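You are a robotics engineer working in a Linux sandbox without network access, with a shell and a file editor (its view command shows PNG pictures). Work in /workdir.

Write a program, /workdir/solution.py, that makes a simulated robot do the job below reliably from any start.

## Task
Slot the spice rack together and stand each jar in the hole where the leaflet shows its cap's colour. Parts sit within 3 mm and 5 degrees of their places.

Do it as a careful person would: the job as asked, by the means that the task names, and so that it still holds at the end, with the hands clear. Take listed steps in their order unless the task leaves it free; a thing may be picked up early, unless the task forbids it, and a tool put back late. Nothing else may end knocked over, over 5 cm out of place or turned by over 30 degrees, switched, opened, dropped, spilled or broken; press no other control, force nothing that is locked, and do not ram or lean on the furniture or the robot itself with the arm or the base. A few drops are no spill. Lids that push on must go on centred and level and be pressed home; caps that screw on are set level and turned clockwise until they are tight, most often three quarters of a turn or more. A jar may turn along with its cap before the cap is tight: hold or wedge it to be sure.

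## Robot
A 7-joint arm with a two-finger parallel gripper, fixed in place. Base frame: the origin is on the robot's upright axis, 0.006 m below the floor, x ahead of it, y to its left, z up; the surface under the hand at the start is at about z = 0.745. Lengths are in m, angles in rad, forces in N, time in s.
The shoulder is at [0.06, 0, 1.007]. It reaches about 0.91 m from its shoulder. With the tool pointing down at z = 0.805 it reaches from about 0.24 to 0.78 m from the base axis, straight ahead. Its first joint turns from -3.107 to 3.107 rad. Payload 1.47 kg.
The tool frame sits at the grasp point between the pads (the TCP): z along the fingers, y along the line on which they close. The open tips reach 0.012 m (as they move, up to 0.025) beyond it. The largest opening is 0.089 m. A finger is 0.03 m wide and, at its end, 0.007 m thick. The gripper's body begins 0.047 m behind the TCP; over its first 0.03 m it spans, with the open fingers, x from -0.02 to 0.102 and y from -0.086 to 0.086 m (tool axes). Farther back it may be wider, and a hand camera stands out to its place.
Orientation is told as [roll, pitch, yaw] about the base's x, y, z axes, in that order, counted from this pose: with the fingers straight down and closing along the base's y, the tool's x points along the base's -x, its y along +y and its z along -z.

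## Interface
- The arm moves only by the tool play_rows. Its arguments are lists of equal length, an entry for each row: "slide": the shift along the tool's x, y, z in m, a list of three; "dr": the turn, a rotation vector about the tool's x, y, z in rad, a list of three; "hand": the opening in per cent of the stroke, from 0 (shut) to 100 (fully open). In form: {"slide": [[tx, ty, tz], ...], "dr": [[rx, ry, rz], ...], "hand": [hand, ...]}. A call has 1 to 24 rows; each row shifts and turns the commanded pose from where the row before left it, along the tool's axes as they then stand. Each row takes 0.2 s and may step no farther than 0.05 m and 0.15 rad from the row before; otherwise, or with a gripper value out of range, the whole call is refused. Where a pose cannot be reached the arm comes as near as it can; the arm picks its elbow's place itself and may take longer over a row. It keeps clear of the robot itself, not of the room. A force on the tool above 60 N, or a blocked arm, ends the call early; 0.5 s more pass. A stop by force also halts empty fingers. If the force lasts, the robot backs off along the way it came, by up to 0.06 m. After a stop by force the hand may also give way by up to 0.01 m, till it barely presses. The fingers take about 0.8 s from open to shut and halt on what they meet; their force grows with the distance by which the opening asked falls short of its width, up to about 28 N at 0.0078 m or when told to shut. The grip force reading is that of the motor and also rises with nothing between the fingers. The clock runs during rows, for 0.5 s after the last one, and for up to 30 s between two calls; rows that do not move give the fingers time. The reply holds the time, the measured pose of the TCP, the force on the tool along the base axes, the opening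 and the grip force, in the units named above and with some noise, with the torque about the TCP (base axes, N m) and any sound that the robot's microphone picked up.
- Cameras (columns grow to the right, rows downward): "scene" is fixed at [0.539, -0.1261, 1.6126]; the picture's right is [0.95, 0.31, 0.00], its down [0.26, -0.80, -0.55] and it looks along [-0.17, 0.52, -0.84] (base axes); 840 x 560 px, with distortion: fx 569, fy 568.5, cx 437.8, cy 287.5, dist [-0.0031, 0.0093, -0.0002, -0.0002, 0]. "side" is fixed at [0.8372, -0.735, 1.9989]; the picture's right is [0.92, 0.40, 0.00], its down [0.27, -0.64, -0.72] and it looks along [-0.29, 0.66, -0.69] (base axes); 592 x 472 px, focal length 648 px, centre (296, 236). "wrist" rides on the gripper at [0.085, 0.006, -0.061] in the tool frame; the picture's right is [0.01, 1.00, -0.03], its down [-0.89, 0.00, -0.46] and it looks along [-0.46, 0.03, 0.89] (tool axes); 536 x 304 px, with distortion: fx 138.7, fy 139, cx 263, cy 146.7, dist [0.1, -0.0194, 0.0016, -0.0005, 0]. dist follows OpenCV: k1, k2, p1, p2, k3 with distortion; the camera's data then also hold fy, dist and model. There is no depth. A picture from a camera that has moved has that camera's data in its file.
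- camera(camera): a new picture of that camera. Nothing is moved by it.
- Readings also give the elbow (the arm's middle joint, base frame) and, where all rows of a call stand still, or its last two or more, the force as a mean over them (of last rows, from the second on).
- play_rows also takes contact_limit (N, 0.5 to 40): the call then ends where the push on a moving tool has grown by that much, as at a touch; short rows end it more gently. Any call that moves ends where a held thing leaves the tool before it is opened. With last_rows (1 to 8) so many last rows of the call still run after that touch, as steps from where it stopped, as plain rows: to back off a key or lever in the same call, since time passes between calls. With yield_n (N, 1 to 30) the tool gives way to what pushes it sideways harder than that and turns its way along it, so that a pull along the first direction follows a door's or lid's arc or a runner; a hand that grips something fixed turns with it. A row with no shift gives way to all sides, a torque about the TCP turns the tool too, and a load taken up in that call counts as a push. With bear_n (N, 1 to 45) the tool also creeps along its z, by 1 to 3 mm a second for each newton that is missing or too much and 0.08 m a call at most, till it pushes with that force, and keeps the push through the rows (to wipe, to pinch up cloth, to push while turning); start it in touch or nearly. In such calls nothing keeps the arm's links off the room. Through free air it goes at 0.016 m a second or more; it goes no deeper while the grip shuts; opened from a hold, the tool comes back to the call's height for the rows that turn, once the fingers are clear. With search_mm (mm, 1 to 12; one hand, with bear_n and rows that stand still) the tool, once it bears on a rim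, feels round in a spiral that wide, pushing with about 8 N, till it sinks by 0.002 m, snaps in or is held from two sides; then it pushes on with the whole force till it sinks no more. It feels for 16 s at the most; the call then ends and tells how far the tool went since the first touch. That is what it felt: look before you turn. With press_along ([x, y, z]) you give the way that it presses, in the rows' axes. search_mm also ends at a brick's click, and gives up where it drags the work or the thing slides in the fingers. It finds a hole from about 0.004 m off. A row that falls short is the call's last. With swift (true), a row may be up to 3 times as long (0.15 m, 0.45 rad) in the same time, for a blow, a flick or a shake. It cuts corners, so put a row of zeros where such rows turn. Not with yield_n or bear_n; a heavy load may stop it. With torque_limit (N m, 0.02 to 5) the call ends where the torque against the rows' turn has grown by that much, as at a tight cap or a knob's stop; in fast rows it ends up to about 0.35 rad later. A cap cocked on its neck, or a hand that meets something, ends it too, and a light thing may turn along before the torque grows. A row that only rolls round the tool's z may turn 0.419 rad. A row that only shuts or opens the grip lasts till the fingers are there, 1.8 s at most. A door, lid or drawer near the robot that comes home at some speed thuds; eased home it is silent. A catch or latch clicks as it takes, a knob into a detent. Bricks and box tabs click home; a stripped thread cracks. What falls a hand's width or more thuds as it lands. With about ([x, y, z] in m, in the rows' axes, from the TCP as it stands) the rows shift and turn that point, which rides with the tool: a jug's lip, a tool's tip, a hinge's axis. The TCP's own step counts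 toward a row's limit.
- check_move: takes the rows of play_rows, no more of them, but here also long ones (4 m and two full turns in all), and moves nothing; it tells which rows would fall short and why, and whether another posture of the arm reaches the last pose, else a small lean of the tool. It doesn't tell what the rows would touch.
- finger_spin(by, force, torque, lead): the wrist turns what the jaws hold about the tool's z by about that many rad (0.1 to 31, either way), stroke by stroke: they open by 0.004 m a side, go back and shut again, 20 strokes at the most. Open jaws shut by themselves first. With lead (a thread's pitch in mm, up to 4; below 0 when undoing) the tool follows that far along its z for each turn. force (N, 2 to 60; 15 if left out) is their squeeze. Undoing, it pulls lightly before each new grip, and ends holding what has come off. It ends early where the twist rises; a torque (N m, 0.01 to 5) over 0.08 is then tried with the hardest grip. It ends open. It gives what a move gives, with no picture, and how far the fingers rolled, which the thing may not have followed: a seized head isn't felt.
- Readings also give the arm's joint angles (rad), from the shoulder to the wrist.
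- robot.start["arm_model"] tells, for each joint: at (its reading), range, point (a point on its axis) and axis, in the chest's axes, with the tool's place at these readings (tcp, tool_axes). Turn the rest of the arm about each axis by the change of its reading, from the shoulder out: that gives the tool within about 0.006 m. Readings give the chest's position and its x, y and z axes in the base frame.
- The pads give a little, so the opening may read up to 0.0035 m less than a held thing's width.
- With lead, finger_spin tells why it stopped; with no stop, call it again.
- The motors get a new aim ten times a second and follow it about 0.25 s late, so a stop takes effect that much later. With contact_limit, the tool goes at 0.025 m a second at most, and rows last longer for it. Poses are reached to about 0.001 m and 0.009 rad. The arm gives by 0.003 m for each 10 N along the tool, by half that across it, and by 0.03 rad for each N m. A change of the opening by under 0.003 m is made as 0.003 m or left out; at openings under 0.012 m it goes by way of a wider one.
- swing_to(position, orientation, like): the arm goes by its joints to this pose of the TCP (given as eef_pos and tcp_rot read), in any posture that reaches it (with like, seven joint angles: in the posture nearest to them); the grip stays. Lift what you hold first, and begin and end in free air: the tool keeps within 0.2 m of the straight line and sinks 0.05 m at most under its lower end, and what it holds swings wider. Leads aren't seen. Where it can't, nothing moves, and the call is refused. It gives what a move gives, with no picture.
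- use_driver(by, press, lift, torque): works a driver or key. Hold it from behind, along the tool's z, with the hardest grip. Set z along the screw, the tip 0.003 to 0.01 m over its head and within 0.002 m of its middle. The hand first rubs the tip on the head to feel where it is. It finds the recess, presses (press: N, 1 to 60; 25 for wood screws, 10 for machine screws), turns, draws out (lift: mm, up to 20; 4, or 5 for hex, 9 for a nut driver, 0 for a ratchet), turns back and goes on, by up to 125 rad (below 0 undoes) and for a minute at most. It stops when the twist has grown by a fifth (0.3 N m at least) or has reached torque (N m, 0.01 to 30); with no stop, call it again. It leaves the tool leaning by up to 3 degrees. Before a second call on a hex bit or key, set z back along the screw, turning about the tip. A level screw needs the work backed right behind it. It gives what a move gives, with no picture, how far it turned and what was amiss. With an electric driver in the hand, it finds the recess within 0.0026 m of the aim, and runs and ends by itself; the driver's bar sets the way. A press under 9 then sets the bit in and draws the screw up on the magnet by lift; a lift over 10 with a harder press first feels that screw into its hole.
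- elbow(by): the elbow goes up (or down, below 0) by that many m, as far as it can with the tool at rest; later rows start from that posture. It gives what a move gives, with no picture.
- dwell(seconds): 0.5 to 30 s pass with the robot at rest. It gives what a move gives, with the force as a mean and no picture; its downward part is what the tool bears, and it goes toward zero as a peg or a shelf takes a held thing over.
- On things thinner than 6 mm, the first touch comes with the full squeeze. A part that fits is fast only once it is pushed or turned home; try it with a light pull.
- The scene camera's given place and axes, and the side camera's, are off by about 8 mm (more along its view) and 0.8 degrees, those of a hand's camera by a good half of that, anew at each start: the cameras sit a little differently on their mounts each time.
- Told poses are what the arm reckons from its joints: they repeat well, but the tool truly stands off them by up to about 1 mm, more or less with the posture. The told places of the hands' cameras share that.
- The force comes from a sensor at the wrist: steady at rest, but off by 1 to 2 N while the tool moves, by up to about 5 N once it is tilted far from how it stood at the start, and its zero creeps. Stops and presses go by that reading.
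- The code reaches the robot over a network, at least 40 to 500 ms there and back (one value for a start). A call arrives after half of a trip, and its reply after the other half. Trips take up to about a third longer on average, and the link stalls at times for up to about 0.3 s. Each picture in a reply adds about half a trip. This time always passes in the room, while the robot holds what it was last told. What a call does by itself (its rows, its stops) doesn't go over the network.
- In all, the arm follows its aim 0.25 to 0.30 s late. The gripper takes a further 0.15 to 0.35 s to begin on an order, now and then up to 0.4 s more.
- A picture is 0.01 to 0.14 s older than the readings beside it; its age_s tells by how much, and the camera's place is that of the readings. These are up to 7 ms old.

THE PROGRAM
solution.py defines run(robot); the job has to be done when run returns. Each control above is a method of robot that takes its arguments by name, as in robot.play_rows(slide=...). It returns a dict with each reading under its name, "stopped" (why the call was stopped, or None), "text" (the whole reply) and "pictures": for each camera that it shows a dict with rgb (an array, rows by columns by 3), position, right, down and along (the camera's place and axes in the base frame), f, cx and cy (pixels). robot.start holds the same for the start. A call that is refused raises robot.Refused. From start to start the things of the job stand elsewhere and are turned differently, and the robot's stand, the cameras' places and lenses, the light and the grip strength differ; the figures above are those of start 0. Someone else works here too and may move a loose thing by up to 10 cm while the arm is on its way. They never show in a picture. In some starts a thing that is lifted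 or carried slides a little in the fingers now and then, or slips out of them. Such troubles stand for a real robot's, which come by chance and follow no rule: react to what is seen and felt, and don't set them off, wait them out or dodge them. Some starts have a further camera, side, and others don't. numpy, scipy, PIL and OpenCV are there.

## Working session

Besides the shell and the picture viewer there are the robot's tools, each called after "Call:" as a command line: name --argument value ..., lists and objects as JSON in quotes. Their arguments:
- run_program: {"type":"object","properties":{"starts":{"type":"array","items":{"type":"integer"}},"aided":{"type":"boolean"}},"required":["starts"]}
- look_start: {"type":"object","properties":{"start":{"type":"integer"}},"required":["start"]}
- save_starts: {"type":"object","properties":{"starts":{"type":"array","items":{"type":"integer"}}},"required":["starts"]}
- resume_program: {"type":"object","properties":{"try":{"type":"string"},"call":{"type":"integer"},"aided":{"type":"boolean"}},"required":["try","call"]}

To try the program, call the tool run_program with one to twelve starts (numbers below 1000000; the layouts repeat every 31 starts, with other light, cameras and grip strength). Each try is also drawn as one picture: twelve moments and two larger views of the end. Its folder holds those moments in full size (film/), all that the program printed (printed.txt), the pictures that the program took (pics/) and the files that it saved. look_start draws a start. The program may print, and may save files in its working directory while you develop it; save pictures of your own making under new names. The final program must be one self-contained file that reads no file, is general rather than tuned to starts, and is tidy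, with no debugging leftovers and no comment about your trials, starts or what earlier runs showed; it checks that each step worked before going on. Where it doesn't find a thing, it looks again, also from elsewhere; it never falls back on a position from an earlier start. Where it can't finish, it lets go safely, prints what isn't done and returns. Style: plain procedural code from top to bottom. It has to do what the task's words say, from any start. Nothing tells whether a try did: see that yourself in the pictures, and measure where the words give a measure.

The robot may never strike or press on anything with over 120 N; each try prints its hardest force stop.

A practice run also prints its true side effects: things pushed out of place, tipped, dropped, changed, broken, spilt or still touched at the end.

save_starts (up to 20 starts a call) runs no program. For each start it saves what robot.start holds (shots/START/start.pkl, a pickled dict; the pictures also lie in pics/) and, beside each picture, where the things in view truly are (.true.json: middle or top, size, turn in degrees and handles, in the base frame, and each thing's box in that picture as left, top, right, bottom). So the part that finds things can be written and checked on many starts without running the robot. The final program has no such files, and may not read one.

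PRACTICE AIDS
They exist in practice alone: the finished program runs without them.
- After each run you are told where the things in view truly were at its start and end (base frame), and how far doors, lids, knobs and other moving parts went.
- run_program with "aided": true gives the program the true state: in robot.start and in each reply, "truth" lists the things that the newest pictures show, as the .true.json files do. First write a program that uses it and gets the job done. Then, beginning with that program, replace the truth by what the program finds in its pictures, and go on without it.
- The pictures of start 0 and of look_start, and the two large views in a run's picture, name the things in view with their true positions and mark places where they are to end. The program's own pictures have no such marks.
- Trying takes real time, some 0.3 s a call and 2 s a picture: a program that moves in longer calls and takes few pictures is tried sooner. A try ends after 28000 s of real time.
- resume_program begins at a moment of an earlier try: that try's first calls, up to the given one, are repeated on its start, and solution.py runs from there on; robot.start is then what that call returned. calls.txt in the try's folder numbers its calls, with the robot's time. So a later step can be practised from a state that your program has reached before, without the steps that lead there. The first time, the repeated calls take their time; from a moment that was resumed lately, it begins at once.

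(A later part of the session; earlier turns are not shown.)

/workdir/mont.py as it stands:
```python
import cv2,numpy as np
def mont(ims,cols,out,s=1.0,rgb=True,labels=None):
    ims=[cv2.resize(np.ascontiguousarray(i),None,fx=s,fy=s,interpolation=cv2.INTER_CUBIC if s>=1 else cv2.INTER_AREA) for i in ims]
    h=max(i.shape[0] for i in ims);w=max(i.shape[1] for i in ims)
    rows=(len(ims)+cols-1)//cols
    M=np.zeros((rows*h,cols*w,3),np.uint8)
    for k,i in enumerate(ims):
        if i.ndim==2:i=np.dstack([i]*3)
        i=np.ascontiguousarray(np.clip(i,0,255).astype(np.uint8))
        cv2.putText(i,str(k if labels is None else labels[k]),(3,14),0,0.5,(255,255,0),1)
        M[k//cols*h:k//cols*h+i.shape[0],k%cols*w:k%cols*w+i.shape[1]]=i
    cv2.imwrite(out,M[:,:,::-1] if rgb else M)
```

```bash
cd /workdir && cat src/d_motion.py
```

```text
# ---------------------------------------------------------------- moving the arm

AIM_SLACK = np.array([0.6 * MM] * 3 + [0.3 * DEG] * 3)

# A wall cabinet hangs over the back of the table: its underside above the table, and how far its front lies behind
# the rack's foot at the least, and behind the leaflet.
CABINET_HEIGHT = 0.55
CABINET_BEHIND = {"foot": 0.1, "leaflet": -0.14}


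def facing(heading, pitch=0.0):
    """Tool axes with the fingers down and the camera's side to a heading; the pitch leans the fingers that way."""
    return turn(heading * UP) @ FACE_DOWN @ turn([0, pitch, 0])


def to_polar(pose):
    """A tool pose as azimuth, radius and height about the shoulder, heading against that azimuth, and lean."""
    axes, out = pose[:3, :3] @ FACE_DOWN, pose[:3, 3] - SHOULDER
    heading = np.arctan2(axes[1, 0] - axes[0, 1], axes[0, 0] + axes[1, 1])
    return np.r_[bearing(out), np.hypot(out[0], out[1]), pose[2, 3], wrap(heading - bearing(out)),
                 rotvec(turn(-heading * UP) @ axes)]


def from_polar(azimuth, radius, height, heading, *lean):
    place = np.r_[SHOULDER[:2] + radius * np.array([np.cos(azimuth), np.sin(azimuth)]), height]
    return frame(place, turn((azimuth + heading) * UP) @ turn(lean or (0, 0, 0)) @ FACE_DOWN)


def arc(start, end):
    """Poses from one to another round the shoulder, which keeps the wrist within its range."""
    a, b = to_polar(start), to_polar(end)
    way = b - a
    length = np.linalg.norm([way[0] * max(a[1], b[1]), way[1], way[2]])
    angle = abs(way[0] + way[3]) + np.linalg.norm(way[4:])
    return [from_polar(*polar) for polar in np.linspace(a, b, 2 + int(max(length / 0.034, angle / 0.135)))[1:]]


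def straight(start, end, stride=0.03):
    """Poses from one to another along a straight line."""
    swing, shift = rotvec(end @ inverse(start)), end[:3, 3] - start[:3, 3]
    shares = np.linspace(0, 1, 2 + int(max(np.linalg.norm(shift), 0.25 * np.linalg.norm(swing)) / stride))[1:]
    return [frame(start[:3, 3] + share * shift, turn(share * swing) @ start[:3, :3]) for share in shares]


def note_reply(w, reply, aim):
    """Keep the readings and the commanded pose, and notice a load that is gone."""
    w["now"], tool = reply, tool_pose(reply)
    ahead = np.clip(np.r_[aim[:3, 3] - tool[:3, 3], rotvec(aim @ inverse(tool))], -AIM_SLACK, AIM_SLACK)
    w["aim"] = frame(tool[:3, 3] + ahead[:3], turn(ahead[3:]) @ tool[:3, :3])
    load = w["held"]
    if load is not None:
        load["pose"], w["spot"] = tool @ w["grip"], tool[:3, 3]
        if reply["gripper_width"] < w["opening"] + 1.5 * MM or "left the tool" in (reply["stopped"] or ""):
            load["pose"], w["held"], w["opening"] = None, None, load["opening"]
            raise RuntimeError(f"the {load['name']} has slipped out of the fingers")


def play(w, poses, **options):
    """Run the tool through poses and let it settle. Gives False if the robot stopped on the way."""
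    poses = poses + poses[-1:] * 2
    for first in range(0, len(poses), 24):
        rows = poses[first:first + 24]
        steps = [inverse(a) @ b for a, b in zip([w["aim"]] + rows, rows)]
        reply = w["robot"].play_rows(slide=[step[:3, 3].tolist() for step in steps],
                                     dr=[rotvec(step).tolist() for step in steps],
                                     hand=[100 * float(w["opening"] / WIDEST)] * len(rows), **options)
        note_reply(w, reply, rows[-1])
        if reply["stopped"] or apart(w["aim"], rows[-1]) > 0.01:
            return False
    return True


def move(w, poses):
    """Run the tool through poses in free air; if it is stopped, it backs off along the way that it came."""
    poses = [w["aim"]] + [pose for a, b in zip([w["aim"]] + poses, poses) for pose in straight(a, b, 0.036)]
    if not play(w, poses[1:]):
        why = w["now"]["stopped"] or "out of reach"
        reached = np.argmin([apart(pose, w["aim"]) for pose in poses])
        play(w, straight(w["aim"], poses[max(reached - 1, 0)]))
        raise RuntimeError(f"the arm did not get where it was sent ({why})")


def creep(w, goal, push):
    """Go slowly towards a pose. Gives False if something pushes back with that many newtons first."""
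    return play(w, straight(w["aim"], goal, 0.004), contact_limit=push)


def rise(w, height):
    move(w, [eased(w, pose) for pose in straight(w["aim"], shifted(w["aim"], height * UP), 0.015)])


def set_jaws(w, opening):
    w["opening"] = min(opening, WIDEST)
    play(w, [w["aim"]])


def obstacles(w, but=None):
    return [thing for thing in w["things"] + [w["leaflet"]]
            if thing["pose"] is not None and thing is not w["held"] and thing is not but]


def room(w, things, points, radii=0.0):
    """The least distance of points, or of balls round them, from things; no more than 5 cm is told."""
    low, high = points.min(0), points.max(0)
    gaps = [0.05]
    for thing in things:
        place, size = thing["pose"][:3, 3], np.abs(thing["pose"][:3, :3]) @ SHAPES[thing["kind"]]["half"] * w["mm"]
        if np.all(np.abs(np.clip(place, low, high) - place) < size + np.max(radii) + 0.05):
            gaps.append(np.min(distance_to(w, thing, points) - radii))
    return min(gaps)


def mind_cabinet(w, kind, pose):
    """Set the wall cabinet's lower front edge by where the foot or the leaflet is seen."""
    along = pose[:3, 0] * np.copysign(1, cross(pose[:3, 0], pose[:3, 3])[2])
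    level = frame(np.r_[pose[:2, 3], w["table"]], turn(bearing(along) * UP))
    w["cabinet"] = level @ frame([0, CABINET_BEHIND[kind], CABINET_HEIGHT])


def headroom(w, tool):
    """How far the arm stays under the wall cabinet, or under a steep slope in front of it, at a tool pose."""
    centres, radii = arm_balls(tool, posture(tool)[0])
    x, y, z = inward(w["cabinet"], centres).T
    return np.min(1.5 * np.maximum(-y - 0.1 * np.abs(x) - radii, 0) - z - radii)


def links_clear(w, things, tool):
    """Whether the arm's links keep well clear of the table, the cabinet and things at a tool pose."""
    centres, radii = arm_balls(tool, posture(tool)[0])
    lowest = (centres[:, 2] - radii)[np.hypot(*(centres - SHOULDER).T[:2]) > 0.15]
    return room(w, things, centres, radii) > 0.005 and np.all(lowest > w["table"] + 0.02) and headroom(w, tool) >= 0


def at_ease(tool):
    """Whether the arm takes a tool pose away from its limits and from a straight wrist, not leaning to its mast."""
    _, stretch, bend, twist = posture(tool)
    azimuth, _, _, heading = to_polar(tool)[:4]
    leftmost = MAST_AZIMUTH - (0.15 if stretch > 0.55 else 0.35)  # a bent arm's elbow may stand farther aside
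    return (0.19 < stretch < FULL_STRETCH and bend > 0.15 and abs(heading + wrap(twist - heading)) < 2.97
            and bearing(outward(tool, -HAND_LENGTH * UP) - SHOULDER) < max(leftmost, azimuth + 0.05))


def eased(w, tool):
    """A tool pose in free air, drawn in, leant or lowered until the arm gets there with its wrist bent and free."""
    for count in range(100):
        _, stretch, bend, _ = posture(tool)
        inwards = unit((SHOULDER - tool[:3, 3]) * [1, 1, 0])
        lean = 1.5 * DEG * cross(UP, inwards)
        if stretch > FULL_STRETCH + 0.002:
            tool = shifted(tool, 0.003 * inwards)
        elif bend < 0.12:
            tool = turned(tool, -lean, tool[:3, 3])
        elif headroom(w, tool) >= 0:
            break
        elif count < 14 and bend > 0.3:
            tool = turned(tool, lean, tool[:3, 3])
        else:
            tool = shifted(tool, -0.003 * UP)
    return tool


def over_jars(w):
    """A height that clears a jar wherever it may have been put."""
    return w["table"] + (TRAY + JAR_HEIGHT) * w["mm"] + 0.015


def travel(w, goal):
    """Go to a tool pose in free air: up, across at the least height that clears everything, and down.

    Where there is room, a load goes high enough to clear things even if it slides down in the fingers.
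    """
    things, start, hand = obstacles(w), w["aim"], hand_points(w["now"]["gripper_width"], 0.012)
    load = hand[:0] if w["held"] is None else outward(w["grip"], surface_points(w, w["held"]["kind"]))
    for sag, height in itertools.product((0.025, 0), max(start[2, 3], goal[2, 3]) + np.arange(0, 0.3, 0.01)):
        first, last = [shifted(pose, (height - pose[2, 3]) * UP) for pose in (start, goal)]
        across = [first] + arc(first, last)
        for pose in across:
            pose = eased(w, pose)
            body = np.vstack([outward(pose, hand), outward(pose, load) - sag * UP])
            if body[:, 2].min() < over_jars(w) or room(w, things, body) < 0.018 or not links_clear(w, things, pose):
                break
        else:
            move(w, [eased(w, pose) for pose in straight(start, first) + across + [last] + straight(last, goal)])
            if abs(w["now"]["joint angles"][2]) > 0.6:
                trace("elbow", w["now"]["joint angles"])
                note_reply(w, w["robot"].elbow(by=0.1), w["aim"])
            trace("nosag") if not sag else 0
            return
    raise RuntimeError("there is no free way for the arm")


def stand_back(w):
    """Go to a pose that leaves the table in view, and unwind the arm's joints there."""
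    azimuth = to_polar(w["aim"])[0]
    try:
        travel(w, from_polar(azimuth, 0.33, 1.08, 0))
    finally:
        if w["aim"][2, 3] > w["table"] + 0.25 and np.abs(w["now"]["joint angles"][2::2]).max() > 0.5:
            with contextlib.suppress(w["robot"].Refused):
                reply = w["robot"].swing_to(position=w["now"]["eef_pos"], orientation=w["now"]["tcp_rot"],
                                            like=[azimuth, -0.5, 0, 2.2, 0, 1.4, 0])
                note_reply(w, reply, tool_pose(reply))


# ---------------------------------------------------------------- looking

ROUND_THE_FOOT = [(2.3, 0, 0.24), (1.5, 0.45, 0.26), (1.2, -0.1, 0.23), (0, 0.3, 0.26),
                  (0, -0.1, 0.23), (-1.2, -0.1, 0.23), (-1.5, 0.45, 0.26), (-2.3, 0, 0.24)]
OVER_THE_TABLE = [(0.27, -0.1, 0), (0.25, 0.08, 0), (0, -0.14, 0), (-0.28, -0.06, 0)]
ROUND_THE_TABLE = [(-0.3, -0.2, 0), (-0.25, 0.15, 0), (0.08, 0.2, 0), (0.33, 0.2, 0), (0.33, -0.2, 0), (0, -0.25, 0)]


def look(w, cameras=CAMERAS):
    return [make_shot(w, name, w["robot"].camera(camera=name)["pictures"][name]) for name in cameras]


def look_at(w, point, heading, pitch, height, cameras=("wrist",)):
    """Take pictures with the hand's camera aimed at a point from a height, or from as near there as the arm gets."""
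    axes = facing(bearing(point - SHOULDER) + heading, pitch)
    sight = axes @ w["sight"]
    polar = to_polar(frame(point + sight * height / sight[2] - axes @ CAMERA_IN_TOOL, axes))
    polar[1] = max(polar[1], 0.33)
    hand = hand_points(WIDEST, 0.012)
    for back in np.arange(0, polar[1] - 0.325, 0.01):
        tool = from_polar(*polar + [0, -back, 0.3 * back, 0, 0, 0, 0])
        if (posture(tool)[1] < FULL_STRETCH - 0.01 and headroom(w, tool) > 0
                and room(w, obstacles(w), outward(tool, hand)) > 0.025):
            break
    if w["held"] is None:
        w["opening"] = WIDEST
    travel(w, tool)
    return look(w, cameras)


def find_foot(w):
    """Find the rack's foot roughly, first from the fixed camera, then from the hand's."""
    shot = make_shot(w, "scene", w["robot"].start["pictures"]["scene"])
    w["middle"] = view_middle(w, shot)
    for heading in (None, 0.0, 1.2, -1.2):
        if heading is None:
            stand_back(w)
        for shot in look(w, ["scene"]) if heading is None else look_at(w, w["middle"], heading, 0.3, 0.42, CAMERAS):
            spot = spot_foot(w, shot)
            if spot:
                w["middle"] = spot[0][:3, 3]
                mind_cabinet(w, "foot", spot[0])
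                return
    raise RuntimeError("the rack's foot is not to be seen")


def flat_spots(w, height):
    """Level places at a height over the middles of the flat boards, the most central first."""
    boards = [thing["pose"] for thing in obstacles(w) if thing["kind"] in FLAT_BOARDS]
    spots = [pose @ frame(np.array([x, 0, height]) * w["mm"]) for pose in boards for x in (0, -50, 50)]
    return sorted(spots, key=lambda spot: sum(apart(spot, other) for other in boards))


def survey(w):
    """Look at the table from all round: fit the cameras, find all things and read the leaflet."""
    for thing in w["things"]:
        thing["pose"] = None
    find_foot(w)
    shots = look(w, ["scene"])
    for heading, pitch, height in ROUND_THE_FOOT:
        shots += look_at(w, w["middle"], heading, pitch, height)
    if not calibrate(w, shots):
        raise RuntimeError("the pictures of the rack's foot do not agree")
    for tour, span, demand in [(OVER_THE_TABLE, 0.45, 1), (ROUND_THE_TABLE, 0.55, 0.75)]:
        for point in outward(w["foot"]["pose"], tour):
            shots += look_at(w, point, 0, 0.25, 0.32)
        search(w, shots, w["things"], w["middle"], span, demand)
        fit(w, shots, [([thing], RESTING) for thing in obstacles(w, w["leaflet"])], (2, 1.5, 1, 1), CAMERAS, True)
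        w["table"] = w["foot"]["pose"][2, 3] - FOOT_HEIGHT / 2 * w["mm"]
        w["order"] = read_leaflet(w, shots)
        if w["order"]:
            mind_cabinet(w, "leaflet", w["leaflet"]["pose"])
        trace("survey", w["order"], [thing["name"] for thing in w["things"] if thing["pose"] is None], w["mm"])
        if w["order"] and all(thing["pose"] is not None for thing in w["things"]):
            break
    if w["order"] is None:
        raise RuntimeError("the leaflet's plan cannot be read")
    w["beds"] = flat_spots(w, -BOARD / 2 - BATTEN)


def rack(w):
    """The foot and the boards that have been slotted into it."""
    return [thing for thing in w["things"] if thing["home"] is not None and thing["kind"] != "jar"]


def racked_jars(w):
    return [thing for thing in w["things"] if thing["home"] is not None and thing["kind"] == "jar"]


def loose(w):
    return [thing for thing in w["things"] if thing["home"] is None and thing is not w["held"]]


def refit(w, shots, things, stiffness, guesses=(), reaches=(6, 4, 2, 1), demand=0.9):
    """Fit a rigid group anew, from where it is and from further guesses of its first thing's pose.

    Gives False, and leaves the group as it was, if the pictures do not bear it out.
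    """
    before = [thing["pose"] for thing in things]
    best, best_poses = demand, before
    for guess in [before[0], *guesses]:
        for thing, pose in zip(things, before):
            thing["pose"] = guess @ inverse(before[0]) @ pose
        fit(w, shots, [(things, stiffness)], reaches)
        found = np.average([merit(w, shots, thing) / ENOUGH[thing["kind"]] for thing in things],
                           weights=[thing["shown"] + 1 for thing in things])
        trace("refit", things[0]["name"], round(found, 2), [thing["shown"] for thing in things], np.round((inverse(before[0]) @ things[0]["pose"])[:3, 3] / MM, 1), np.round(rotvec(inverse(before[0]) @ things[0]["pose"]) / DEG, 1)) if guess is before[0] or found > best + 0.07 + 20 / (1 + things[0]["shown"]) else 0
        doubt = 0 if guess is before[0] else 0.07 + 20 / (1 + sum(thing["shown"] for thing in things))
        if found - doubt > best:
            best, best_poses = found - doubt, [thing["pose"] for thing in things]
    for thing, pose in zip(things, best_poses):
        thing["pose"] = frame(pose[:3, 3], turn(rotvec(pose)))
    return best_poses is not before


def is_gone(w, shots, thing):
    """Whether pictures that show a thing's place plainly do not show the thing there."""
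    pose = thing["pose"]
    fit(w, shots, [([thing], leeway([0.3] * 3, [0.1] * 3))], (2, 1.5))
    found, thing["pose"] = merit(w, shots, thing), pose
    trace("gone?", thing["name"], round(found, 2), thing["shown"]) if found < 0.3 and thing["shown"] > 40 else 0
    return thing["shown"] > 50 and thing["support"] < 0.6 and found < 0.4 * ENOUGH[thing["kind"]]


def follow_rack(w, shots):
    """Measure where the rack now stands; the jars in it go along. Gives False if it is not seen."""
    foot, before = w["foot"], w["foot"]["pose"]
    if not refit(w, shots, rack(w), LEVEL) or foot["support"] < 0.65:
        poses = likely_poses(w, shots, foot, FLAT, before[:3, 3], 0.13)[:6]
        guesses = [pose @ twin for pose in poses for twin in (np.eye(4), HALF_TURN)]
        if not refit(w, shots, rack(w), LEVEL, guesses, demand=0.9 - 0.025 * len(racked_jars(w))):  # jars shade it
            return False
    for jar in racked_jars(w):
        jar["pose"] = foot["pose"] @ inverse(before) @ jar["pose"]
    return True


def look_round(w):
    """Look at the last place of work from several sides, and farther round until every loose thing is found."""
    stand_back(w)
    shots = look(w, ["scene"])
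    spot = np.r_[w["spot"][:2], w["table"]]
    tours = [[(spot, heading, pitch, 0.3) for heading, pitch in [(-1.5, 0), (0, 0.1), (0, 0.5), (1.5, 0)]],
             [(point, 0, 0.25, 0.34) for point in outward(w["foot"]["pose"], OVER_THE_TABLE)],
             [(point, 0, 0.25, 0.3) for point in outward(w["foot"]["pose"], ROUND_THE_TABLE)]]
    for tour, scope in zip(tours, [(spot, 0.2, 1), (w["middle"], 0.5, 1), (w["middle"], 0.5, 0.75)]):
        for view in tour:
            shots += look_at(w, *view)
        follow_rack(w, shots)
        for thing in loose(w):
            if thing["pose"] is not None:
                refit(w, shots, [thing], RESTING)
                if thing["shown"] > 60 and merit(w, shots, thing) < 0.85 * PLAIN[thing["kind"]]:
                    thing["pose"] = None
        search(w, shots, [thing for thing in loose(w) if thing["pose"] is None], *scope)
        if all(thing["pose"] is not None for thing in loose(w)):
            return
```

```bash
cd /workdir && sed -n 262,342p src/e_task.py; cat harness.py; cat t_leaf.py; cat t_held.py | head -80
```

```text
    if give > 1:
        guesses = [shifted(load["pose"], slide * MM * cross(UP, tool[:3, 1])) for slide in range(-24, 25, 6) if slide]
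        refit(w, shots, [load], stiffness, guesses)
    return inverse(tool) @ load["pose"]


def has_swung(w):
    """Whether a touch has swung a flat board in the fingers; if so, its new grip is noted."""
    tool, load, before = tool_pose(w["now"]), w["held"], w["held"]["pose"]
    if load["kind"] in FLAT_BOARDS:
        guesses = [turned(before, swing * DEG * tool[:3, 1], outward(tool, PAD_DEPTH * UP)) for swing in (-1.5, 1.5)]
        refit(w, look(w), [load], leeway([0.01, 0.01, 0.5], [0.01, 2, 0.01], tool[:3, :3]), guesses, (3, 2, 1))
    if is_near(load, before, 2, 0.5):
        return False
    w["grip"] = inverse(tool) @ load["pose"]
    return True


def carry_to(w, pose):
    """Bring the load to a pose in free air and see how it lies in the fingers. Gives the pictures taken there.

    The hand's camera sees only the edge of a board that is held by its faces, so that is shown to the fixed camera.
    """
    edge_on = abs(w["grip"][1, 2]) > 0.9
    if edge_on:
        azimuth, radius, _, _, *lean = to_polar(pose @ inverse(w["grip"]))
        place = azimuth, min(radius, 0.45), w["table"] + 0.23
        across = bearing(w["eye"] - from_polar(*place, 0)[:3, 3]) + np.pi / 2
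        travel(w, from_polar(*place, wrap(2 * (across - azimuth)) / 2, *lean))
        w["grip"] = measure_grip(w, look(w, ["scene"]), 4, 0.04)
    travel(w, pose @ inverse(w["grip"]))
    shots = look(w)
    if edge_on:
        grip = measure_grip(w, shots[1:], 0.1, 0.04, [0])
        if grip[2, 3] > w["grip"][2, 3] + 0.0025:  # it has slid on since
            w["grip"] = grip
    else:
        w["grip"] = measure_grip(w, shots, 1 if w["held"]["kind"] == "jar" else 4, 0.3)
    return shots


def let_go(w):
    """Open the jaws a little and draw the hand up and away."""
    load, w["held"] = w["held"], None
    set_jaws(w, w["now"]["gripper_width"] + RELEASE)
    tips = outward(w["aim"], hand_points(w["opening"]))[:, 2].min()
    rise(w, max(height_range(w, load["kind"], load["pose"])[1] + 0.03 - tips, 0.07))


def put_down_here(w):
    """Lower the load until it bears on something, and let go."""
    drop = height_range(w, w["held"]["kind"], w["held"]["pose"])[0] - w["table"] + 0.005
    creep(w, shifted(w["aim"], -drop * UP), 2)
    let_go(w)


def set_down(w, goal):
    """Leave the load at a pose on a level place or, if it is an upright board, in a slot."""
    load = w["held"]
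    in_slot = (load["kind"] in UPRIGHTS and abs(goal[2, 2]) < 0.1
               and height_range(w, load["kind"], goal)[0] < w["table"] + (FOOT_HEIGHT - 5) * w["mm"])
    for gap in (0.04, 0.06, 0.05):
        carry_to(w, shifted(goal, gap * UP))
        goal = nearest_twin(load["kind"], goal, load["pose"])
        creep(w, shifted(goal, 0.02 * UP) @ inverse(w["grip"]), 2)
        if not in_slot or slot_into_foot(w, goal, [SLOT_DEPTH * w["mm"]]):
            break
    put_down_here(w)


def home_pose(w, home):
    return w["foot"]["pose"] @ frame(home[:3, 3] * w["mm"], home[:3, :3])


def with_ends_shifted(pose, ends, shifts):
    """A pose after two of its points have been shifted, the first as far as their fixed distance allows."""
    before, after = unit(ends[1] - ends[0]), unit(ends[1] + shifts[1] - ends[0] - shifts[0])
    return shifted(turned(pose, np.cross(before, after), ends[1]), shifts[1])


def feel_in(w, goal, ends, trials, heights):


# ---- development harness
import pickle as _pk, os as _os, time as _tm
np.set_printoptions(suppress=True, linewidth=200, precision=3)
_D = dict(calls=0, shots=0, step=0, t0=_tm.time(), log=None, last=[], w=None)
def trace(*a, **k):
    if a[0] == 'note': a[1].update(k); return
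    if a[0] == 'match' and a[1] == 'foot': return
    if a[0] == 'plan' and a[2]:
        p = a[2]; a = a[:2] + ('%s rank %d gap %.1f there %.1f slack %s take %s leave %s' % ('direct' if p['direct'] else 'STOP', p['rank'], p['gap'] / MM, p['there'] / MM, p['slack'], np.round(to_polar(p['take'])[:6], 2), np.round(to_polar(p['leave'])[:6], 2)),)
    if a[0] == 'sits':
        _, w, thing, home = a; goal = nearest_twin(thing["kind"], home_pose(w, home), thing["pose"])
        if apart(thing["pose"], goal) > 0.03: return
        a = ("sits", thing["name"], np.round((thing["pose"] - goal)[:3, 3] @ w["foot"]["pose"][:3, :3] / MM, 1), np.round(rotvec(thing["pose"] @ inverse(goal)) @ w["foot"]["pose"][:3, :3] / DEG, 1))
    if _D['log'] is None: _D['log'] = open('trace.txt', 'w')
    print('[%d]' % _D['calls'], *a, file=_D['log'], flush=True)
class _Rb:
    def __init__(s, r): s.r = r; s.start = r.start; s.Refused = r.Refused
    def __getattr__(s, n):
        def f(**k):
            try: r = getattr(s.r, n)(**k)
            except s.Refused as e: trace('REFUSED', n, e); raise
            _D['calls'] += 1
            if r.get('truth'): _D['truth'] = r['truth']
            for line in r['text'].split('\n'):
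                if 'sound' in line or 'heard' in line or 'thud' in line: trace('SOUND', line[:150])
            if r.get('stopped') and 'as much as was asked' not in r['stopped']: trace('STOPPED', r['stopped'][:200])
            if np.linalg.norm(r.get('ft_force', 0)) > 8: trace('FORCE', r['ft_force'])
            return r
        return f
def _slim(w):
    d = {k: v for k, v in w.items() if k != 'robot'}
    d['now'] = {k: v for k, v in w['now'].items() if k != 'pictures'}
    return d
_make_shot = make_shot
def make_shot(w, name, picture):
    _pk.dump((dict(_slim(w), truth=_D.get('truth')), name, picture), open('shot%03d.pkl' % _D['calls'], 'wb'))
    return _make_shot(w, name, picture)
_do_step = do_step
def do_step(w, *a):
    _D['step'] += 1
    _pk.dump((_slim(w), _D['calls']), open('step%02d.pkl' % _D['step'], 'wb'))
    if _D['step'] > LAST: raise SystemError('last step')
    trace('STEP', _D['step'], a[0], 'real %.0f cpu %.0f sim %.0f' % (_tm.time() - _D['t0'], _tm.process_time(), w['now']['time']), w['now']['joint angles'])
    return _do_step(w, *a)
_pick_up = pick_up
_rng = np.random.default_rng()
def pick_up(w, plan):
    _pick_up(w, plan)
    t = w['held']
    if 'dropped' not in t:
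        t['dropped'] = _rng.random() < FAULTS.get(t['name'], FAULTS.get(t['kind'], 0))
        if t['dropped']:
            h, a = _rng.uniform(0.001, 0.05), _rng.normal(0, FAULTS.get('tilt', 4), 2)
            trace('INJECT drop', t['name'], round(h + 0.04, 3), a)
            rise(w, h)
            if FAULTS.get('carry'):
                d = unit((w['middle'] - w['aim'][:3, 3]) * [1, 1, 0]) @ turn(_rng.normal(0, 0.6) * UP) * _rng.uniform(0.012, FAULTS['carry'])
                creep(w, shifted(w['aim'], d), 3)
            play(w, straight(w['aim'], turned(w['aim'], np.r_[a * DEG, 0], w['aim'][:3, 3])))
            w['held'] = t['pose'] = None
            set_jaws(w, t['opening'])
            raise RuntimeError('injected drop')
_attempt = attempt
def attempt(w, name, home, depths):
    for t in loose(w):
        if t['name'] == name and 'shoved' not in t and t['pose'] is not None:
            t['shoved'] = True
            for group, p in [([t], FAULTS.get('shove', 0)), (rack(w) + racked_jars(w), FAULTS.get('shove rack', 0))]:
                if _rng.random() < p:
                    for _ in range(50):
                        d = turn(_rng.uniform(0, 6.3) * UP)[0] * _rng.uniform(0.015, 0.1); a = _rng.normal(0, 8) * DEG
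                        M = shifted(turned(np.eye(4), a * UP, group[0]['pose'][:3, 3]), d)
                        if room(w, [o for o in obstacles(w) if all(o is not g for g in group)], outward(M @ group[0]['pose'], surface_points(w, group[0]['kind']))) > 0.005:
                            trace('INJECT shove', group[0]['name'], d, round(a / DEG))
                            for g in group: g['pose'] = M @ g['pose']
                            break
    for t in loose(w):
        if t['name'] == name and 'laid' not in t and t['pose'] is not None and name.split()[0] in FAULTS.get('lay', ''):
            P = [frame(np.r_[t['pose'][:2, 3] + _rng.normal(0, 0.015, 2), w['table'] + 0.027], turn(_rng.uniform(0, 6.3) * UP) @ ON_EDGE) for _ in range(12)]
            P = [p for p in P if room(w, obstacles(w, t), outward(p, surface_points(w, 'jar'))) > 0.005][:3]
            plan = choose_grasp(w, t, t['pose'], ways_to_leave(w, t, P, 0.001), 0)
            if plan:
                _pick_up(w, plan); set_down(w, plan['leave'] @ plan['grip']); t['pose'] = None
            t['laid'] = True
            trace('INJECT lay', name, bool(plan))
            if plan: raise RuntimeError('laid')
    return _attempt(w, name, home, depths)
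_run = run
def run(robot):
    global new_world, survey
    rb = _Rb(robot)
    if 'pitch' in FAULTS: BY_THE_EDGES[:] = [g for g in BY_THE_EDGES if g[3] in FAULTS['pitch']]
    if RESUME:
        w, _D['calls'] = _pk.load(open('/workdir/runs/%s/step%02d.pkl' % RESUME, 'rb'))[:2]
        w['robot'] = rb; _D['step'] = RESUME[1] - 1
        new_world = lambda r: w
        survey = lambda w: None
    try: _run(rb)
    except Exception as e:
        import traceback
        trace('CRASH', traceback.format_exc()); print('CRASH', repr(e))
    trace('END', 'real %.0f cpu %.0f' % (_tm.time() - _D['t0'], _tm.process_time()))
exec(open('dev.py').read())
from meas import plane
LOG=[]
def trace(*a): LOG.append('%s%s'%(a[1][:3],','.join('%d'%(x*100) for x in a[2])))
ims=[];D={}
for n in [1,2,3,6,7,9,10,11,13,15]:
    w,shots,T=load(n);w.update(pickle.load(open(f'v/found{n}.pkl','rb')));w['foot']=w['things'][0];LOG.clear();t0=time.time()
    r=read_leaflet(w,shots);print(n,'%.0fs'%(time.time()-t0),' '.join(LOG))
    if r is None:continue
    print('   ',' '.join(c[:3] for c in r),np.round(w['dbg'][1],1))
    for c,d in zip(r,w['dbg'][0]):D.setdefault(c,[]).append(d)
    ims.append(np.clip(sample(shots[-1]['image'],project(w,shots[-1],plane(w['leaflet'],0,1,(-.09,.09),(-.05,.05),0,1/2000)))*170,0,255).astype(np.uint8))
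for c in D:
    h=cv2.cvtColor(np.float32([D[c]]),cv2.COLOR_RGB2HSV)[0];h[:,0]=(h[:,0]+20)%360-20;print(c,h.min(0),h.max(0))
mont(ims,5,'v/a.png')
from dev import *
import os
def shots_of(run):
    return sorted(int(f.split('shot')[-1][:-4]) for f in glob.glob(f'runs/{run}/shot*.pkl'))
def get(run,ks):
    out=[]
    for k in ks:
        w,n,p=pickle.load(open(f'runs/{run}/shot{k:03d}.pkl','rb'));out.append(make_shot(w,n,p))
    return w,out
def truth_of(w,t):
    c=[true_pose(u)[1] for u in w['truth'] if true_pose(u)[0]==t['kind'] and 'leaflet' not in u['name'] and (t['kind']!='jar' or NAMES.get(u['name'].split()[0])==t['tone'])]
    return min(c,key=lambda p:apart(p,t['pose'])) if c else None
if __name__=='__main__':
  import dev
  dev.trace=lambda *a:0
  for run in sys.argv[1:]:
    ks=shots_of(run)
    for k in ks:
        w,n,p=pickle.load(open(f'runs/{run}/shot{k:03d}.pkl','rb'))
        if n!='wrist' or w['held'] is None: continue
        w,S=get(run,[k,k+1]);L=w['held'];T=truth_of(w,L)
        if T is None: continue
        R=tool_pose(w['now'])[:3,:3]
        p0=L['pose'].copy()
        ok=measure_grip(w,S)
        print(run,k,L['name'].ljust(11),ok,'prior-true',np.round((p0-T)[:3,3]@R/MM,1),'meas-true',np.round((L['pose']-T)[:3,3]@R/MM,1),'rot',np.round(rotvec(L['pose']@inverse(p0))@R/DEG,1))
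```

```bash
cd /workdir && ls runs | tail -5; ls runs/047_start146 | head -30; grep -n -E "plan|SETBACK|cal " runs/047_start146/trace.txt | head -30
```

```text
046_start156
046_start162
046_start164
047_start146
047_start164
calls.txt
film
film.png
pics
printed.txt
shot000.pkl
shot003.pkl
shot004.pkl
shot007.pkl
shot009.pkl
shot011.pkl
shot013.pkl
shot015.pkl
shot017.pkl
shot019.pkl
shot021.pkl
shot023.pkl
shot025.pkl
shot027.pkl
shot029.pkl
shot031.pkl
shot033.pkl
shot035.pkl
shot037.pkl
shot039.pkl
shot041.pkl
shot043.pkl
shot044.pkl
shot047.pkl
shot049.pkl
11:[21] cal agree [0.09, np.float64(0.8738939377569775)]
38:[29] match plan 1 1 [0.25 0.  ]
40:[41] match plan 2 2 [0.25 0.24 0.  ]
42:[41] SETBACK survey the leaflet's plan cannot be read
57:[65] cal agree [0.09, np.float64(0.9029863738423105)]
85:[74] match plan 2 2 [0.32 0.24 0.  ]
89:[88] match plan 2 1 [0.23 0.22 0.  ]
91:[88] SETBACK survey the leaflet's plan cannot be read
105:[111] cal agree [0.09, np.float64(0.8948619301285807)]
122:[119] match plan 5 1 [0.91 0.7  0.69 0.33 0.25 0.  ]
125:[119] plan side direct rank 0 gap 10.7 there 12.0 slack 0.02 take [ 1.38  0.58  0.84  2.48 -0.    0.  ] leave [ 1.22  0.61  0.84 -0.38  0.    0.  ]
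140:[146] plan side direct rank 0 gap 10.8 there 12.0 slack 0.02 take [ 1.57  0.47  0.84  2.29 -0.    0.  ] leave [ 0.82  0.56  0.84  0.02  0.   -0.  ]
156:[173] plan riser direct rank 0 gap 12.0 there 4.2 slack 0.02 take [ 0.68  0.51  0.81  0.17  0.   -0.  ] leave [ 1.07  0.57  0.81  1.34 -0.   -0.  ]
173:[200] plan shelf direct rank 0 gap 8.1 there 3.5 slack 0.008 take [1.54 0.57 0.78 2.31 0.   0.  ] leave [ 1.07  0.59  0.83  1.34 -0.   -0.  ]
194:[236] plan holder direct rank 0 gap 9.3 there 1.6 slack 0.02 take [ 1.56  0.66  0.78 -0.93 -0.    0.  ] leave [ 1.1   0.52  0.81  1.31 -0.   -0.  ]
211:[264] plan holder direct rank 0 gap 7.8 there 11.6 slack 0.02 take [ 0.53  0.53  0.78  0.08 -0.    0.  ] leave [ 1.07  0.59  0.86  1.35  0.   -0.  ]
228:[291] plan green jar direct rank 0 gap 12.0 there 11.8 slack 0.02 take [ 1.03  0.43  0.83 -0.15  0.   -0.  ] leave [ 1.17  0.6   0.89  0.9   0.   -0.  ]
239:[309] plan orange jar direct rank 0 gap 12.0 there 11.6 slack 0.02 take [ 0.31  0.34  0.82 -0.12 -0.   -0.  ] leave [ 1.1   0.59  0.89  1.32  0.   -0.  ]
250:[329] plan brown jar direct rank 0 gap 12.0 there 11.6 slack 0.02 take [ 0.95  0.66  0.82 -0.05  0.   -0.  ] leave [ 1.02  0.58  0.89  1.39  0.   -0.  ]
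261:[348] plan purple jar direct rank 0 gap 12.0 there 11.5 slack 0.02 take [ 0.82  0.69  0.82 -0.11  0.   -0.  ] leave [ 0.95  0.58  0.89  1.47  0.   -0.  ]
272:[367] plan teal jar direct rank 0 gap 11.9 there 11.5 slack 0.02 take [ 0.81  0.35  0.83 -0.91  0.    0.  ] leave [ 0.87  0.57  0.89 -1.6  -0.    0.  ]
283:[386] plan red jar direct rank 0 gap 12.0 there 6.4 slack 0.02 take [1.28 0.37 0.83 0.14 0.   0.  ] leave [ 1.21  0.54  0.84  2.08 -0.   -0.  ]
294:[404] plan pink jar direct rank 2 gap 11.8 there 2.9 slack 0.02 take [ 1.12  0.34  0.85  0.88 -0.    0.  ] leave [ 1.13  0.52  0.86  0.76  0.   -0.  ]
305:[422] plan blue jar direct rank 2 gap 12.0 there 3.1 slack 0.02 take [ 0.95  0.33  0.85 -0.05  0.   -0.  ] leave [ 1.05  0.51  0.86  0.84  0.   -0.  ]
316:[440] plan yellow jar direct rank 2 gap 12.0 there 3.1 slack 0.02 take [ 0.82  0.42  0.85 -0.09 -0.    0.  ] leave [ 0.96  0.51  0.86  0.93 -0.   -0.  ]
327:[458] plan black jar direct rank 2 gap 12.0 there 3.1 slack 0.02 take [ 0.61  0.7   0.84 -0.07 -0.   -0.  ] leave [ 0.88  0.5   0.86 -1.08  0.    0.  ]
```

```bash
cd /workdir && sed -n 1,125p runs/047_start146/trace.txt | cut -c1-220; cat dev.py
```

```text
[3] spot foot [np.float64(0.8994836703308213)]
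[21] spot foot [np.float64(0.9009200664817169)]
[21] spot foot [np.float64(0.8530958273965888)]
[21] spot foot [np.float64(0.8900496407874722)]
[21] spot foot [np.float64(0.8211066812792351)]
[21] spot foot [np.float64(0.7791931972558818)]
[21] spot foot [np.float64(0.8121772004855705)]
[21] spot foot [np.float64(0.8914533989232187)]
[21] spot foot [np.float64(0.8478789665687848)]
[21] spot foot [np.float64(0.872578243498331)]
[21] cal agree [0.09, np.float64(0.8738939377569775)]
[29] match side 3 2 [0.77 0.74 0.42 0.  ]
[29] match side 3 1 [0.74 0.26 0.2  0.  ]
[29] match riser 3 1 [0.77 0.29 0.28 0.  ]
[29] match holder 3 2 [0.84 0.77 0.58 0.  ]
[29] match holder 3 1 [0.77 0.59 0.58 0.  ]
[29] match shelf 3 1 [0.76 0.   0.   0.  ]
[29] match red jar 3 1 [0.82 0.45 0.36 0.  ]
[29] match orange jar 3 2 [0.87 0.72 0.16 0.  ]
[29] match yellow jar 3 1 [0.85 0.18 0.02 0.  ]
[29] match green jar 3 1 [0.79 0.64 0.09 0.  ]
[29] match teal jar 3 1 [0.82 0.6  0.01 0.  ]
[29] match blue jar 3 1 [0.79 0.52 0.03 0.  ]
[29] match purple jar 3 1 [0.81 0.37 0.02 0.  ]
[29] match pink jar 3 1 [0.86 0.57 0.3  0.  ]
[29] match brown jar 3 2 [0.36 0.33 0.17 0.  ]
[29] match black jar 2 1 [0.78 0.12 0.  ]
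[29] match brown jar 6 2 [0.36 0.33 0.24 0.17 0.17 0.16]
[29] match brown jar 6 3 [0.2  0.19 0.19 0.19 0.16 0.15]
[29] match brown jar 31 14 [0.35 0.35 0.34 0.33 0.32 0.31]
[29] match brown jar 36 16 [0.46 0.4  0.4  0.37 0.35 0.34]
[29] match brown jar 16 13 [0.38 0.36 0.33 0.25 0.24 0.24]
[29] match brown jar 16 11 [0.33 0.3  0.29 0.27 0.23 0.22]
[29] match brown jar 16 12 [0.28 0.22 0.22 0.19 0.18 0.18]
[29] match brown jar 85 41 [0.4  0.4  0.39 0.36 0.36 0.36]
[29] match brown jar 90 5 [0.63 0.62 0.59 0.58 0.52 0.44]
[29] match brown jar 96 51 [0.4  0.39 0.38 0.38 0.38 0.36]
[29] match plan 1 1 [0.25 0.  ]
[29] survey None [] 0.000985878449893986
[41] match plan 2 2 [0.25 0.24 0.  ]
[41] survey None [] 0.0009858812884230399
[41] SETBACK survey the leaflet's plan cannot be read
[43] spot foot [np.float64(0.9048772331721439)]
[52] elbow [1.77, 0.098, -0.714, 2.168, 0.098, 0.6, -0.044]
[55] elbow [1.466, 0.702, -0.63, 1.253, 0.386, 1.41, -0.19]
[58] elbow [1.41, 0.548, -0.661, 1.506, 0.429, 1.278, 0.831]
[61] elbow [1.834, 0.463, -0.674, 1.731, -0.187, 1.091, 1.758]
[65] spot foot [np.float64(0.904915830924296)]
[65] spot foot [np.float64(0.8818028678723573)]
[65] spot foot [np.float64(0.9051146773967788)]
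[65] spot foot [np.float64(0.8583605014465537)]
[65] spot foot [np.float64(0.8913567350543726)]
[65] spot foot [np.float64(0.7888462683165188)]
[65] spot foot [np.float64(0.9292914107884891)]
[65] spot foot [np.float64(0.8956645098308017)]
[65] spot foot [np.float64(0.8977425666725287)]
[65] cal agree [0.09, np.float64(0.9029863738423105)]
[66] elbow [1.246, -0.19, -0.695, 2.206, -0.183, 0.84, 0.169]
[74] match side 3 1 [0.75 0.73 0.42 0.  ]
[74] match side 3 1 [0.73 0.44 0.22 0.  ]
[74] match riser 3 1 [0.85 0.34 0.21 0.  ]
[74] match holder 3 2 [0.84 0.8  0.6  0.  ]
[74] match holder 3 1 [0.8  0.6  0.59 0.  ]
[74] match shelf 3 1 [0.77 0.   0.   0.  ]
[74] match red jar 3 1 [0.85 0.44 0.37 0.  ]
[74] match orange jar 3 2 [0.89 0.72 0.16 0.  ]
[74] match yellow jar 3 1 [0.85 0.02 0.   0.  ]
[74] match green jar 3 1 [0.85 0.64 0.09 0.  ]
[74] match teal jar 3 1 [0.85 0.62 0.01 0.  ]
[74] match blue jar 3 1 [0.82 0.53 0.04 0.  ]
[74] match purple jar 3 1 [0.84 0.41 0.02 0.  ]
[74] match pink jar 3 1 [0.85 0.58 0.31 0.  ]
[74] match brown jar 3 2 [0.35 0.33 0.29 0.  ]
[74] match black jar 3 1 [0.82 0.13 0.12 0.  ]
[74] match brown jar 6 2 [0.35 0.33 0.29 0.22 0.18 0.18]
[74] match brown jar 6 2 [0.23 0.2  0.19 0.18 0.17 0.14]
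[74] match brown jar 33 23 [0.35 0.33 0.33 0.31 0.31 0.3 ]
[74] match brown jar 36 32 [0.36 0.36 0.35 0.35 0.34 0.32]
[74] match brown jar 16 15 [0.35 0.35 0.33 0.29 0.24 0.22]
[74] match brown jar 16 10 [0.3  0.3  0.28 0.27 0.22 0.22]
[74] match brown jar 16 4 [0.23 0.22 0.2  0.19 0.19 0.18]
[74] match brown jar 88 53 [0.35 0.35 0.34 0.33 0.33 0.32]
[74] match brown jar 88 5 [0.62 0.62 0.59 0.57 0.49 0.44]
[74] match brown jar 96 30 [0.38 0.38 0.36 0.34 0.34 0.32]
[74] match plan 2 2 [0.32 0.24 0.  ]
[74] survey None [] 0.000985992360051344
[81] elbow [1.148, 0.297, -0.682, 1.588, 0.227, 1.077, -0.12]
[84] elbow [1.018, -0.457, -0.651, 2.395, -0.389, 0.901, 0.337]
[88] match plan 2 1 [0.23 0.22 0.  ]
[88] survey None [] 0.0009859295326069453
[88] SETBACK survey the leaflet's plan cannot be read
[90] spot foot [np.float64(0.9027400622589268)]
[99] elbow [1.813, 0.101, -0.757, 2.168, 0.108, 0.604, -0.047]
[102] elbow [1.491, 0.714, -0.67, 1.248, 0.412, 1.419, -0.195]
[105] elbow [1.487, 0.581, -0.771, 1.503, 0.494, 1.297, 0.794]
[111] spot foot [np.float64(0.9002193273080452)]
[111] spot foot [np.float64(0.8775812995632122)]
[111] spot foot [np.float64(0.8692215586435628)]
[111] spot foot [np.float64(0.8486473771346665)]
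[111] spot foot [np.float64(0.8930066302274772)]
[111] spot foot [np.float64(0.7787376627483654)]
[111] spot foot [np.float64(0.9099945933599225)]
[111] spot foot [np.float64(0.9056402600547162)]
[111] spot foot [np.float64(0.8984843018825569)]
[111] cal agree [0.09, np.float64(0.8948619301285807)]
[119] match side 3 1 [0.76 0.73 0.43 0.  ]
[119] match side 3 1 [0.73 0.45 0.22 0.  ]
[119] match riser 3 1 [0.8  0.34 0.28 0.  ]
[119] match holder 3 2 [0.84 0.79 0.6  0.  ]
[119] match holder 3 1 [0.79 0.6  0.59 0.  ]
[119] match shelf 3 1 [0.77 0.31 0.   0.  ]
[119] match red jar 3 1 [0.86 0.47 0.37 0.  ]
[119] match orange jar 3 2 [0.89 0.72 0.16 0.  ]
[119] match yellow jar 3 1 [0.86 0.18 0.02 0.  ]
[119] match green jar 3 1 [0.85 0.65 0.09 0.  ]
[119] match teal jar 3 1 [0.85 0.63 0.01 0.  ]
[119] match blue jar 3 1 [0.83 0.52 0.04 0.  ]
[119] match purple jar 3 1 [0.83 0.41 0.02 0.  ]
[119] match pink jar 3 1 [0.86 0.57 0.3  0.  ]
[119] match brown jar 3 1 [0.88 0.35 0.34 0.  ]
[119] match black jar 3 1 [0.82 0.14 0.13 0.  ]
[119] match plan 5 1 [0.91 0.7  0.69 0.33 0.25 0.  ]
[119] survey ['green', 'orange', 'brown', 'purple', 'teal', 'red', 'pink', 'blue', 'yellow', 'black'] [] 0.0009862844194631715
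[119] STEP 1 side real 537 cpu 291 sim 408 [1.672, 0.337, -0.143, 1.611, 0.052, 0.948, -0.002]
[119] plan side direct rank 0 gap 10.7 there 12.0 slack 0.02 take [ 1.38  0.58  0.84  2.48 -0.    0.  ] leave [ 1.22  0.61  0.84 -0.38  0.    0.  ]
import pickle,json,glob,time,sys
for f in sorted(glob.glob('/workdir/src/*.py')): exec(compile(open(f).read(),f,'exec'))
from mont import mont
np.set_printoptions(suppress=True,linewidth=170,precision=3)
KIND={'spice rack foot':'foot','stepped side':'side','jar holder':'holder','riser board':'riser','step shelf':'shelf'}
class Rb: pass
def true_pose(t):
    k=KIND.get(t['name'],'jar');Z=turn([0,0,t['yaw']*DEG])
    R=Z
    if k=='side':R=Z@turn([0,0,np.pi/2])@ON_EDGE
    if k=='riser' or (k=='jar' and t['tilt']>45):R=Z@ON_EDGE
    return k,frame(t['centre'],R)
def world(st):
    rb=Rb();rb.start=st
    return dict(robot=rb,now=st,held=None,mm=MM,things=[],mount=dict(scene=np.eye(4),wrist=np.eye(4)),middle=np.array([0.4,0.38,0.74]),table=0.74,leaflet=None)
def load(n,run='005',truth=True):
    st,L=pickle.load(open(f'/workdir/runs/{run}_start{n}/log.pkl','rb'))
    w=world(st)
    T=list(st['truth'])
    for l in L:
        for t in l['truth'] or []:
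            if 'jar' in t['name'] and t['name'] not in [u['name'] for u in T]: T.append(t)
    w['middle']=np.array(T[0]['centre'])
    w['table']=T[0]['foot_top_z'][0]
    if truth:
        w['things']=[dict(zip(('kind','pose'),true_pose(t)),name=t['name']) for t in T]
        w['mm']=T[0]['size'][0]/270
    shots=[]
    for l in L:
        w['now']=l['now'];shots.append(make_shot(w,l['name'],l['pic']))
    return w,shots,T
def draw(w,shot,things=None,s=2,box=None):
    im=np.clip(shot['image']*170,0,255).astype(np.uint8)
    im=cv2.resize(im,None,fx=s,fy=s,interpolation=cv2.INTER_CUBIC)
    for t in things or w['things']:
        if t['pose'] is None: continue
        e=visible_edges(w,shot,t)
        if len(e[0])<3:continue
        P,r,m,q=measure_edges(w,shot,t,e,0.001)
        for uv,mi,qi in zip(project(w,shot,P),m,q):
            cv2.circle(im,tuple(np.round((uv+0.5)*s-0.5).astype(int)),1,(0,255,0) if abs(mi)<1 and qi>0.3 else (255,0,0),-1)
    if box: im=im[int(box[1]*s):int(box[3]*s),int(box[0]*s):int(box[2]*s)]
    return im

def trace(*a): print(*a)
NAMES=dict(paprika='red',chilli='orange',turmeric='yellow',basil='green',ginger='teal',salt='blue',sumac='purple',garlic='pink',cumin='brown',pepper='black')
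def kit():
    return [dict(kind=k,tone=t,name=k,pose=None) for k,t in [('foot','dark wood'),('holder','light wood'),('holder','light wood'),('riser','light wood'),('side','light wood'),('side','light wood'),('shelf','dark wood')]]+[dict(kind='jar',tone=c,name=c,pose=None) for c in CAPS]
def compare(w,T):
    s=''
    for t in w['things']:
        if t['pose'] is None: s+=' %s:NONE'%t['name'];continue
        c=[true_pose(u)[1] for u in T if true_pose(u)[0]==t['kind'] and (t['kind']!='jar' or NAMES[u['name'].split()[0]]==t['tone'])]
        if not c: s+=' %s:?'%t['name'];continue
        p=min(c,key=lambda p:apart(p,t['pose']));ax=2 if t['kind']=='jar' else 0
        d=p[:3,ax]@t['pose'][:3,ax]
        if t['kind'] in('holder','shelf','riser'):d=abs(d)
        s+=' %s:%.1f/%.0f'%(t['name'][:3],apart(p,t['pose'])*1000,np.arccos(np.clip(d,-1,1))/DEG)
    return s
def plan_text(p):
    return 'None' if p is None else 'rank %d gap %.1f there %.1f slack %s take %s leave %s'%(p['rank'],p['gap']/MM,p['there']/MM,p['slack'],np.round(to_polar(p['take'])[:6],2),np.round(to_polar(p['leave'])[:6],2))
QUIET=[False]
def trace(*a,**k):
    if a[0]=='note': a[1].update(k); return
    if not QUIET[0]: print(*a)
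def step_world(run,k):
    w=pickle.load(open(f'/workdir/runs/{run}/step{k:02d}.pkl','rb'))[0]
    if 'beds' not in w: w['beds']=beds(pickle.load(open(f'/workdir/runs/{run}/step01.pkl','rb'))[0])
    return w
import os
def top_view(w,shots=None,marks=(),z=0,res=0.002,span=0.55):
    line=np.arange(-span,span,res)
    grid=np.r_[w['middle'][:2],w['table']+z]+np.stack(np.meshgrid(line,-line,0.0),-1)[:,:,0]
    L=[]
    for s in shots or w['survey']:
        px=project(w,s,grid);seen=in_picture(s,px)*sample(clear_of_robot(w,s),px/4)>0.9
        c=sample(s['image'],px);c[~seen]=np.nan;L.append(c)
    import warnings;warnings.simplefilter('ignore')
    im=np.clip(np.nan_to_num(np.nanmedian(L,0))*170,0,255).astype(np.uint8)
    P=lambda p:(int((p[0]-w['middle'][0]+span)/res),int((-(p[1]-w['middle'][1])+span)/res))
    for t in obstacles(w):
        for p in outward(t['pose'],surface_points(w,t['kind']))[::3]: cv2.circle(im,P(p),0,(255,0,255),-1)
    for r in (.3,.5,.68): cv2.circle(im,P(SHOULDER),int(r/res),(0,200,255),1)
    for p in marks: cv2.circle(im,P(p),4,(0,255,0),-1)
    return im
steps=open_steps
```

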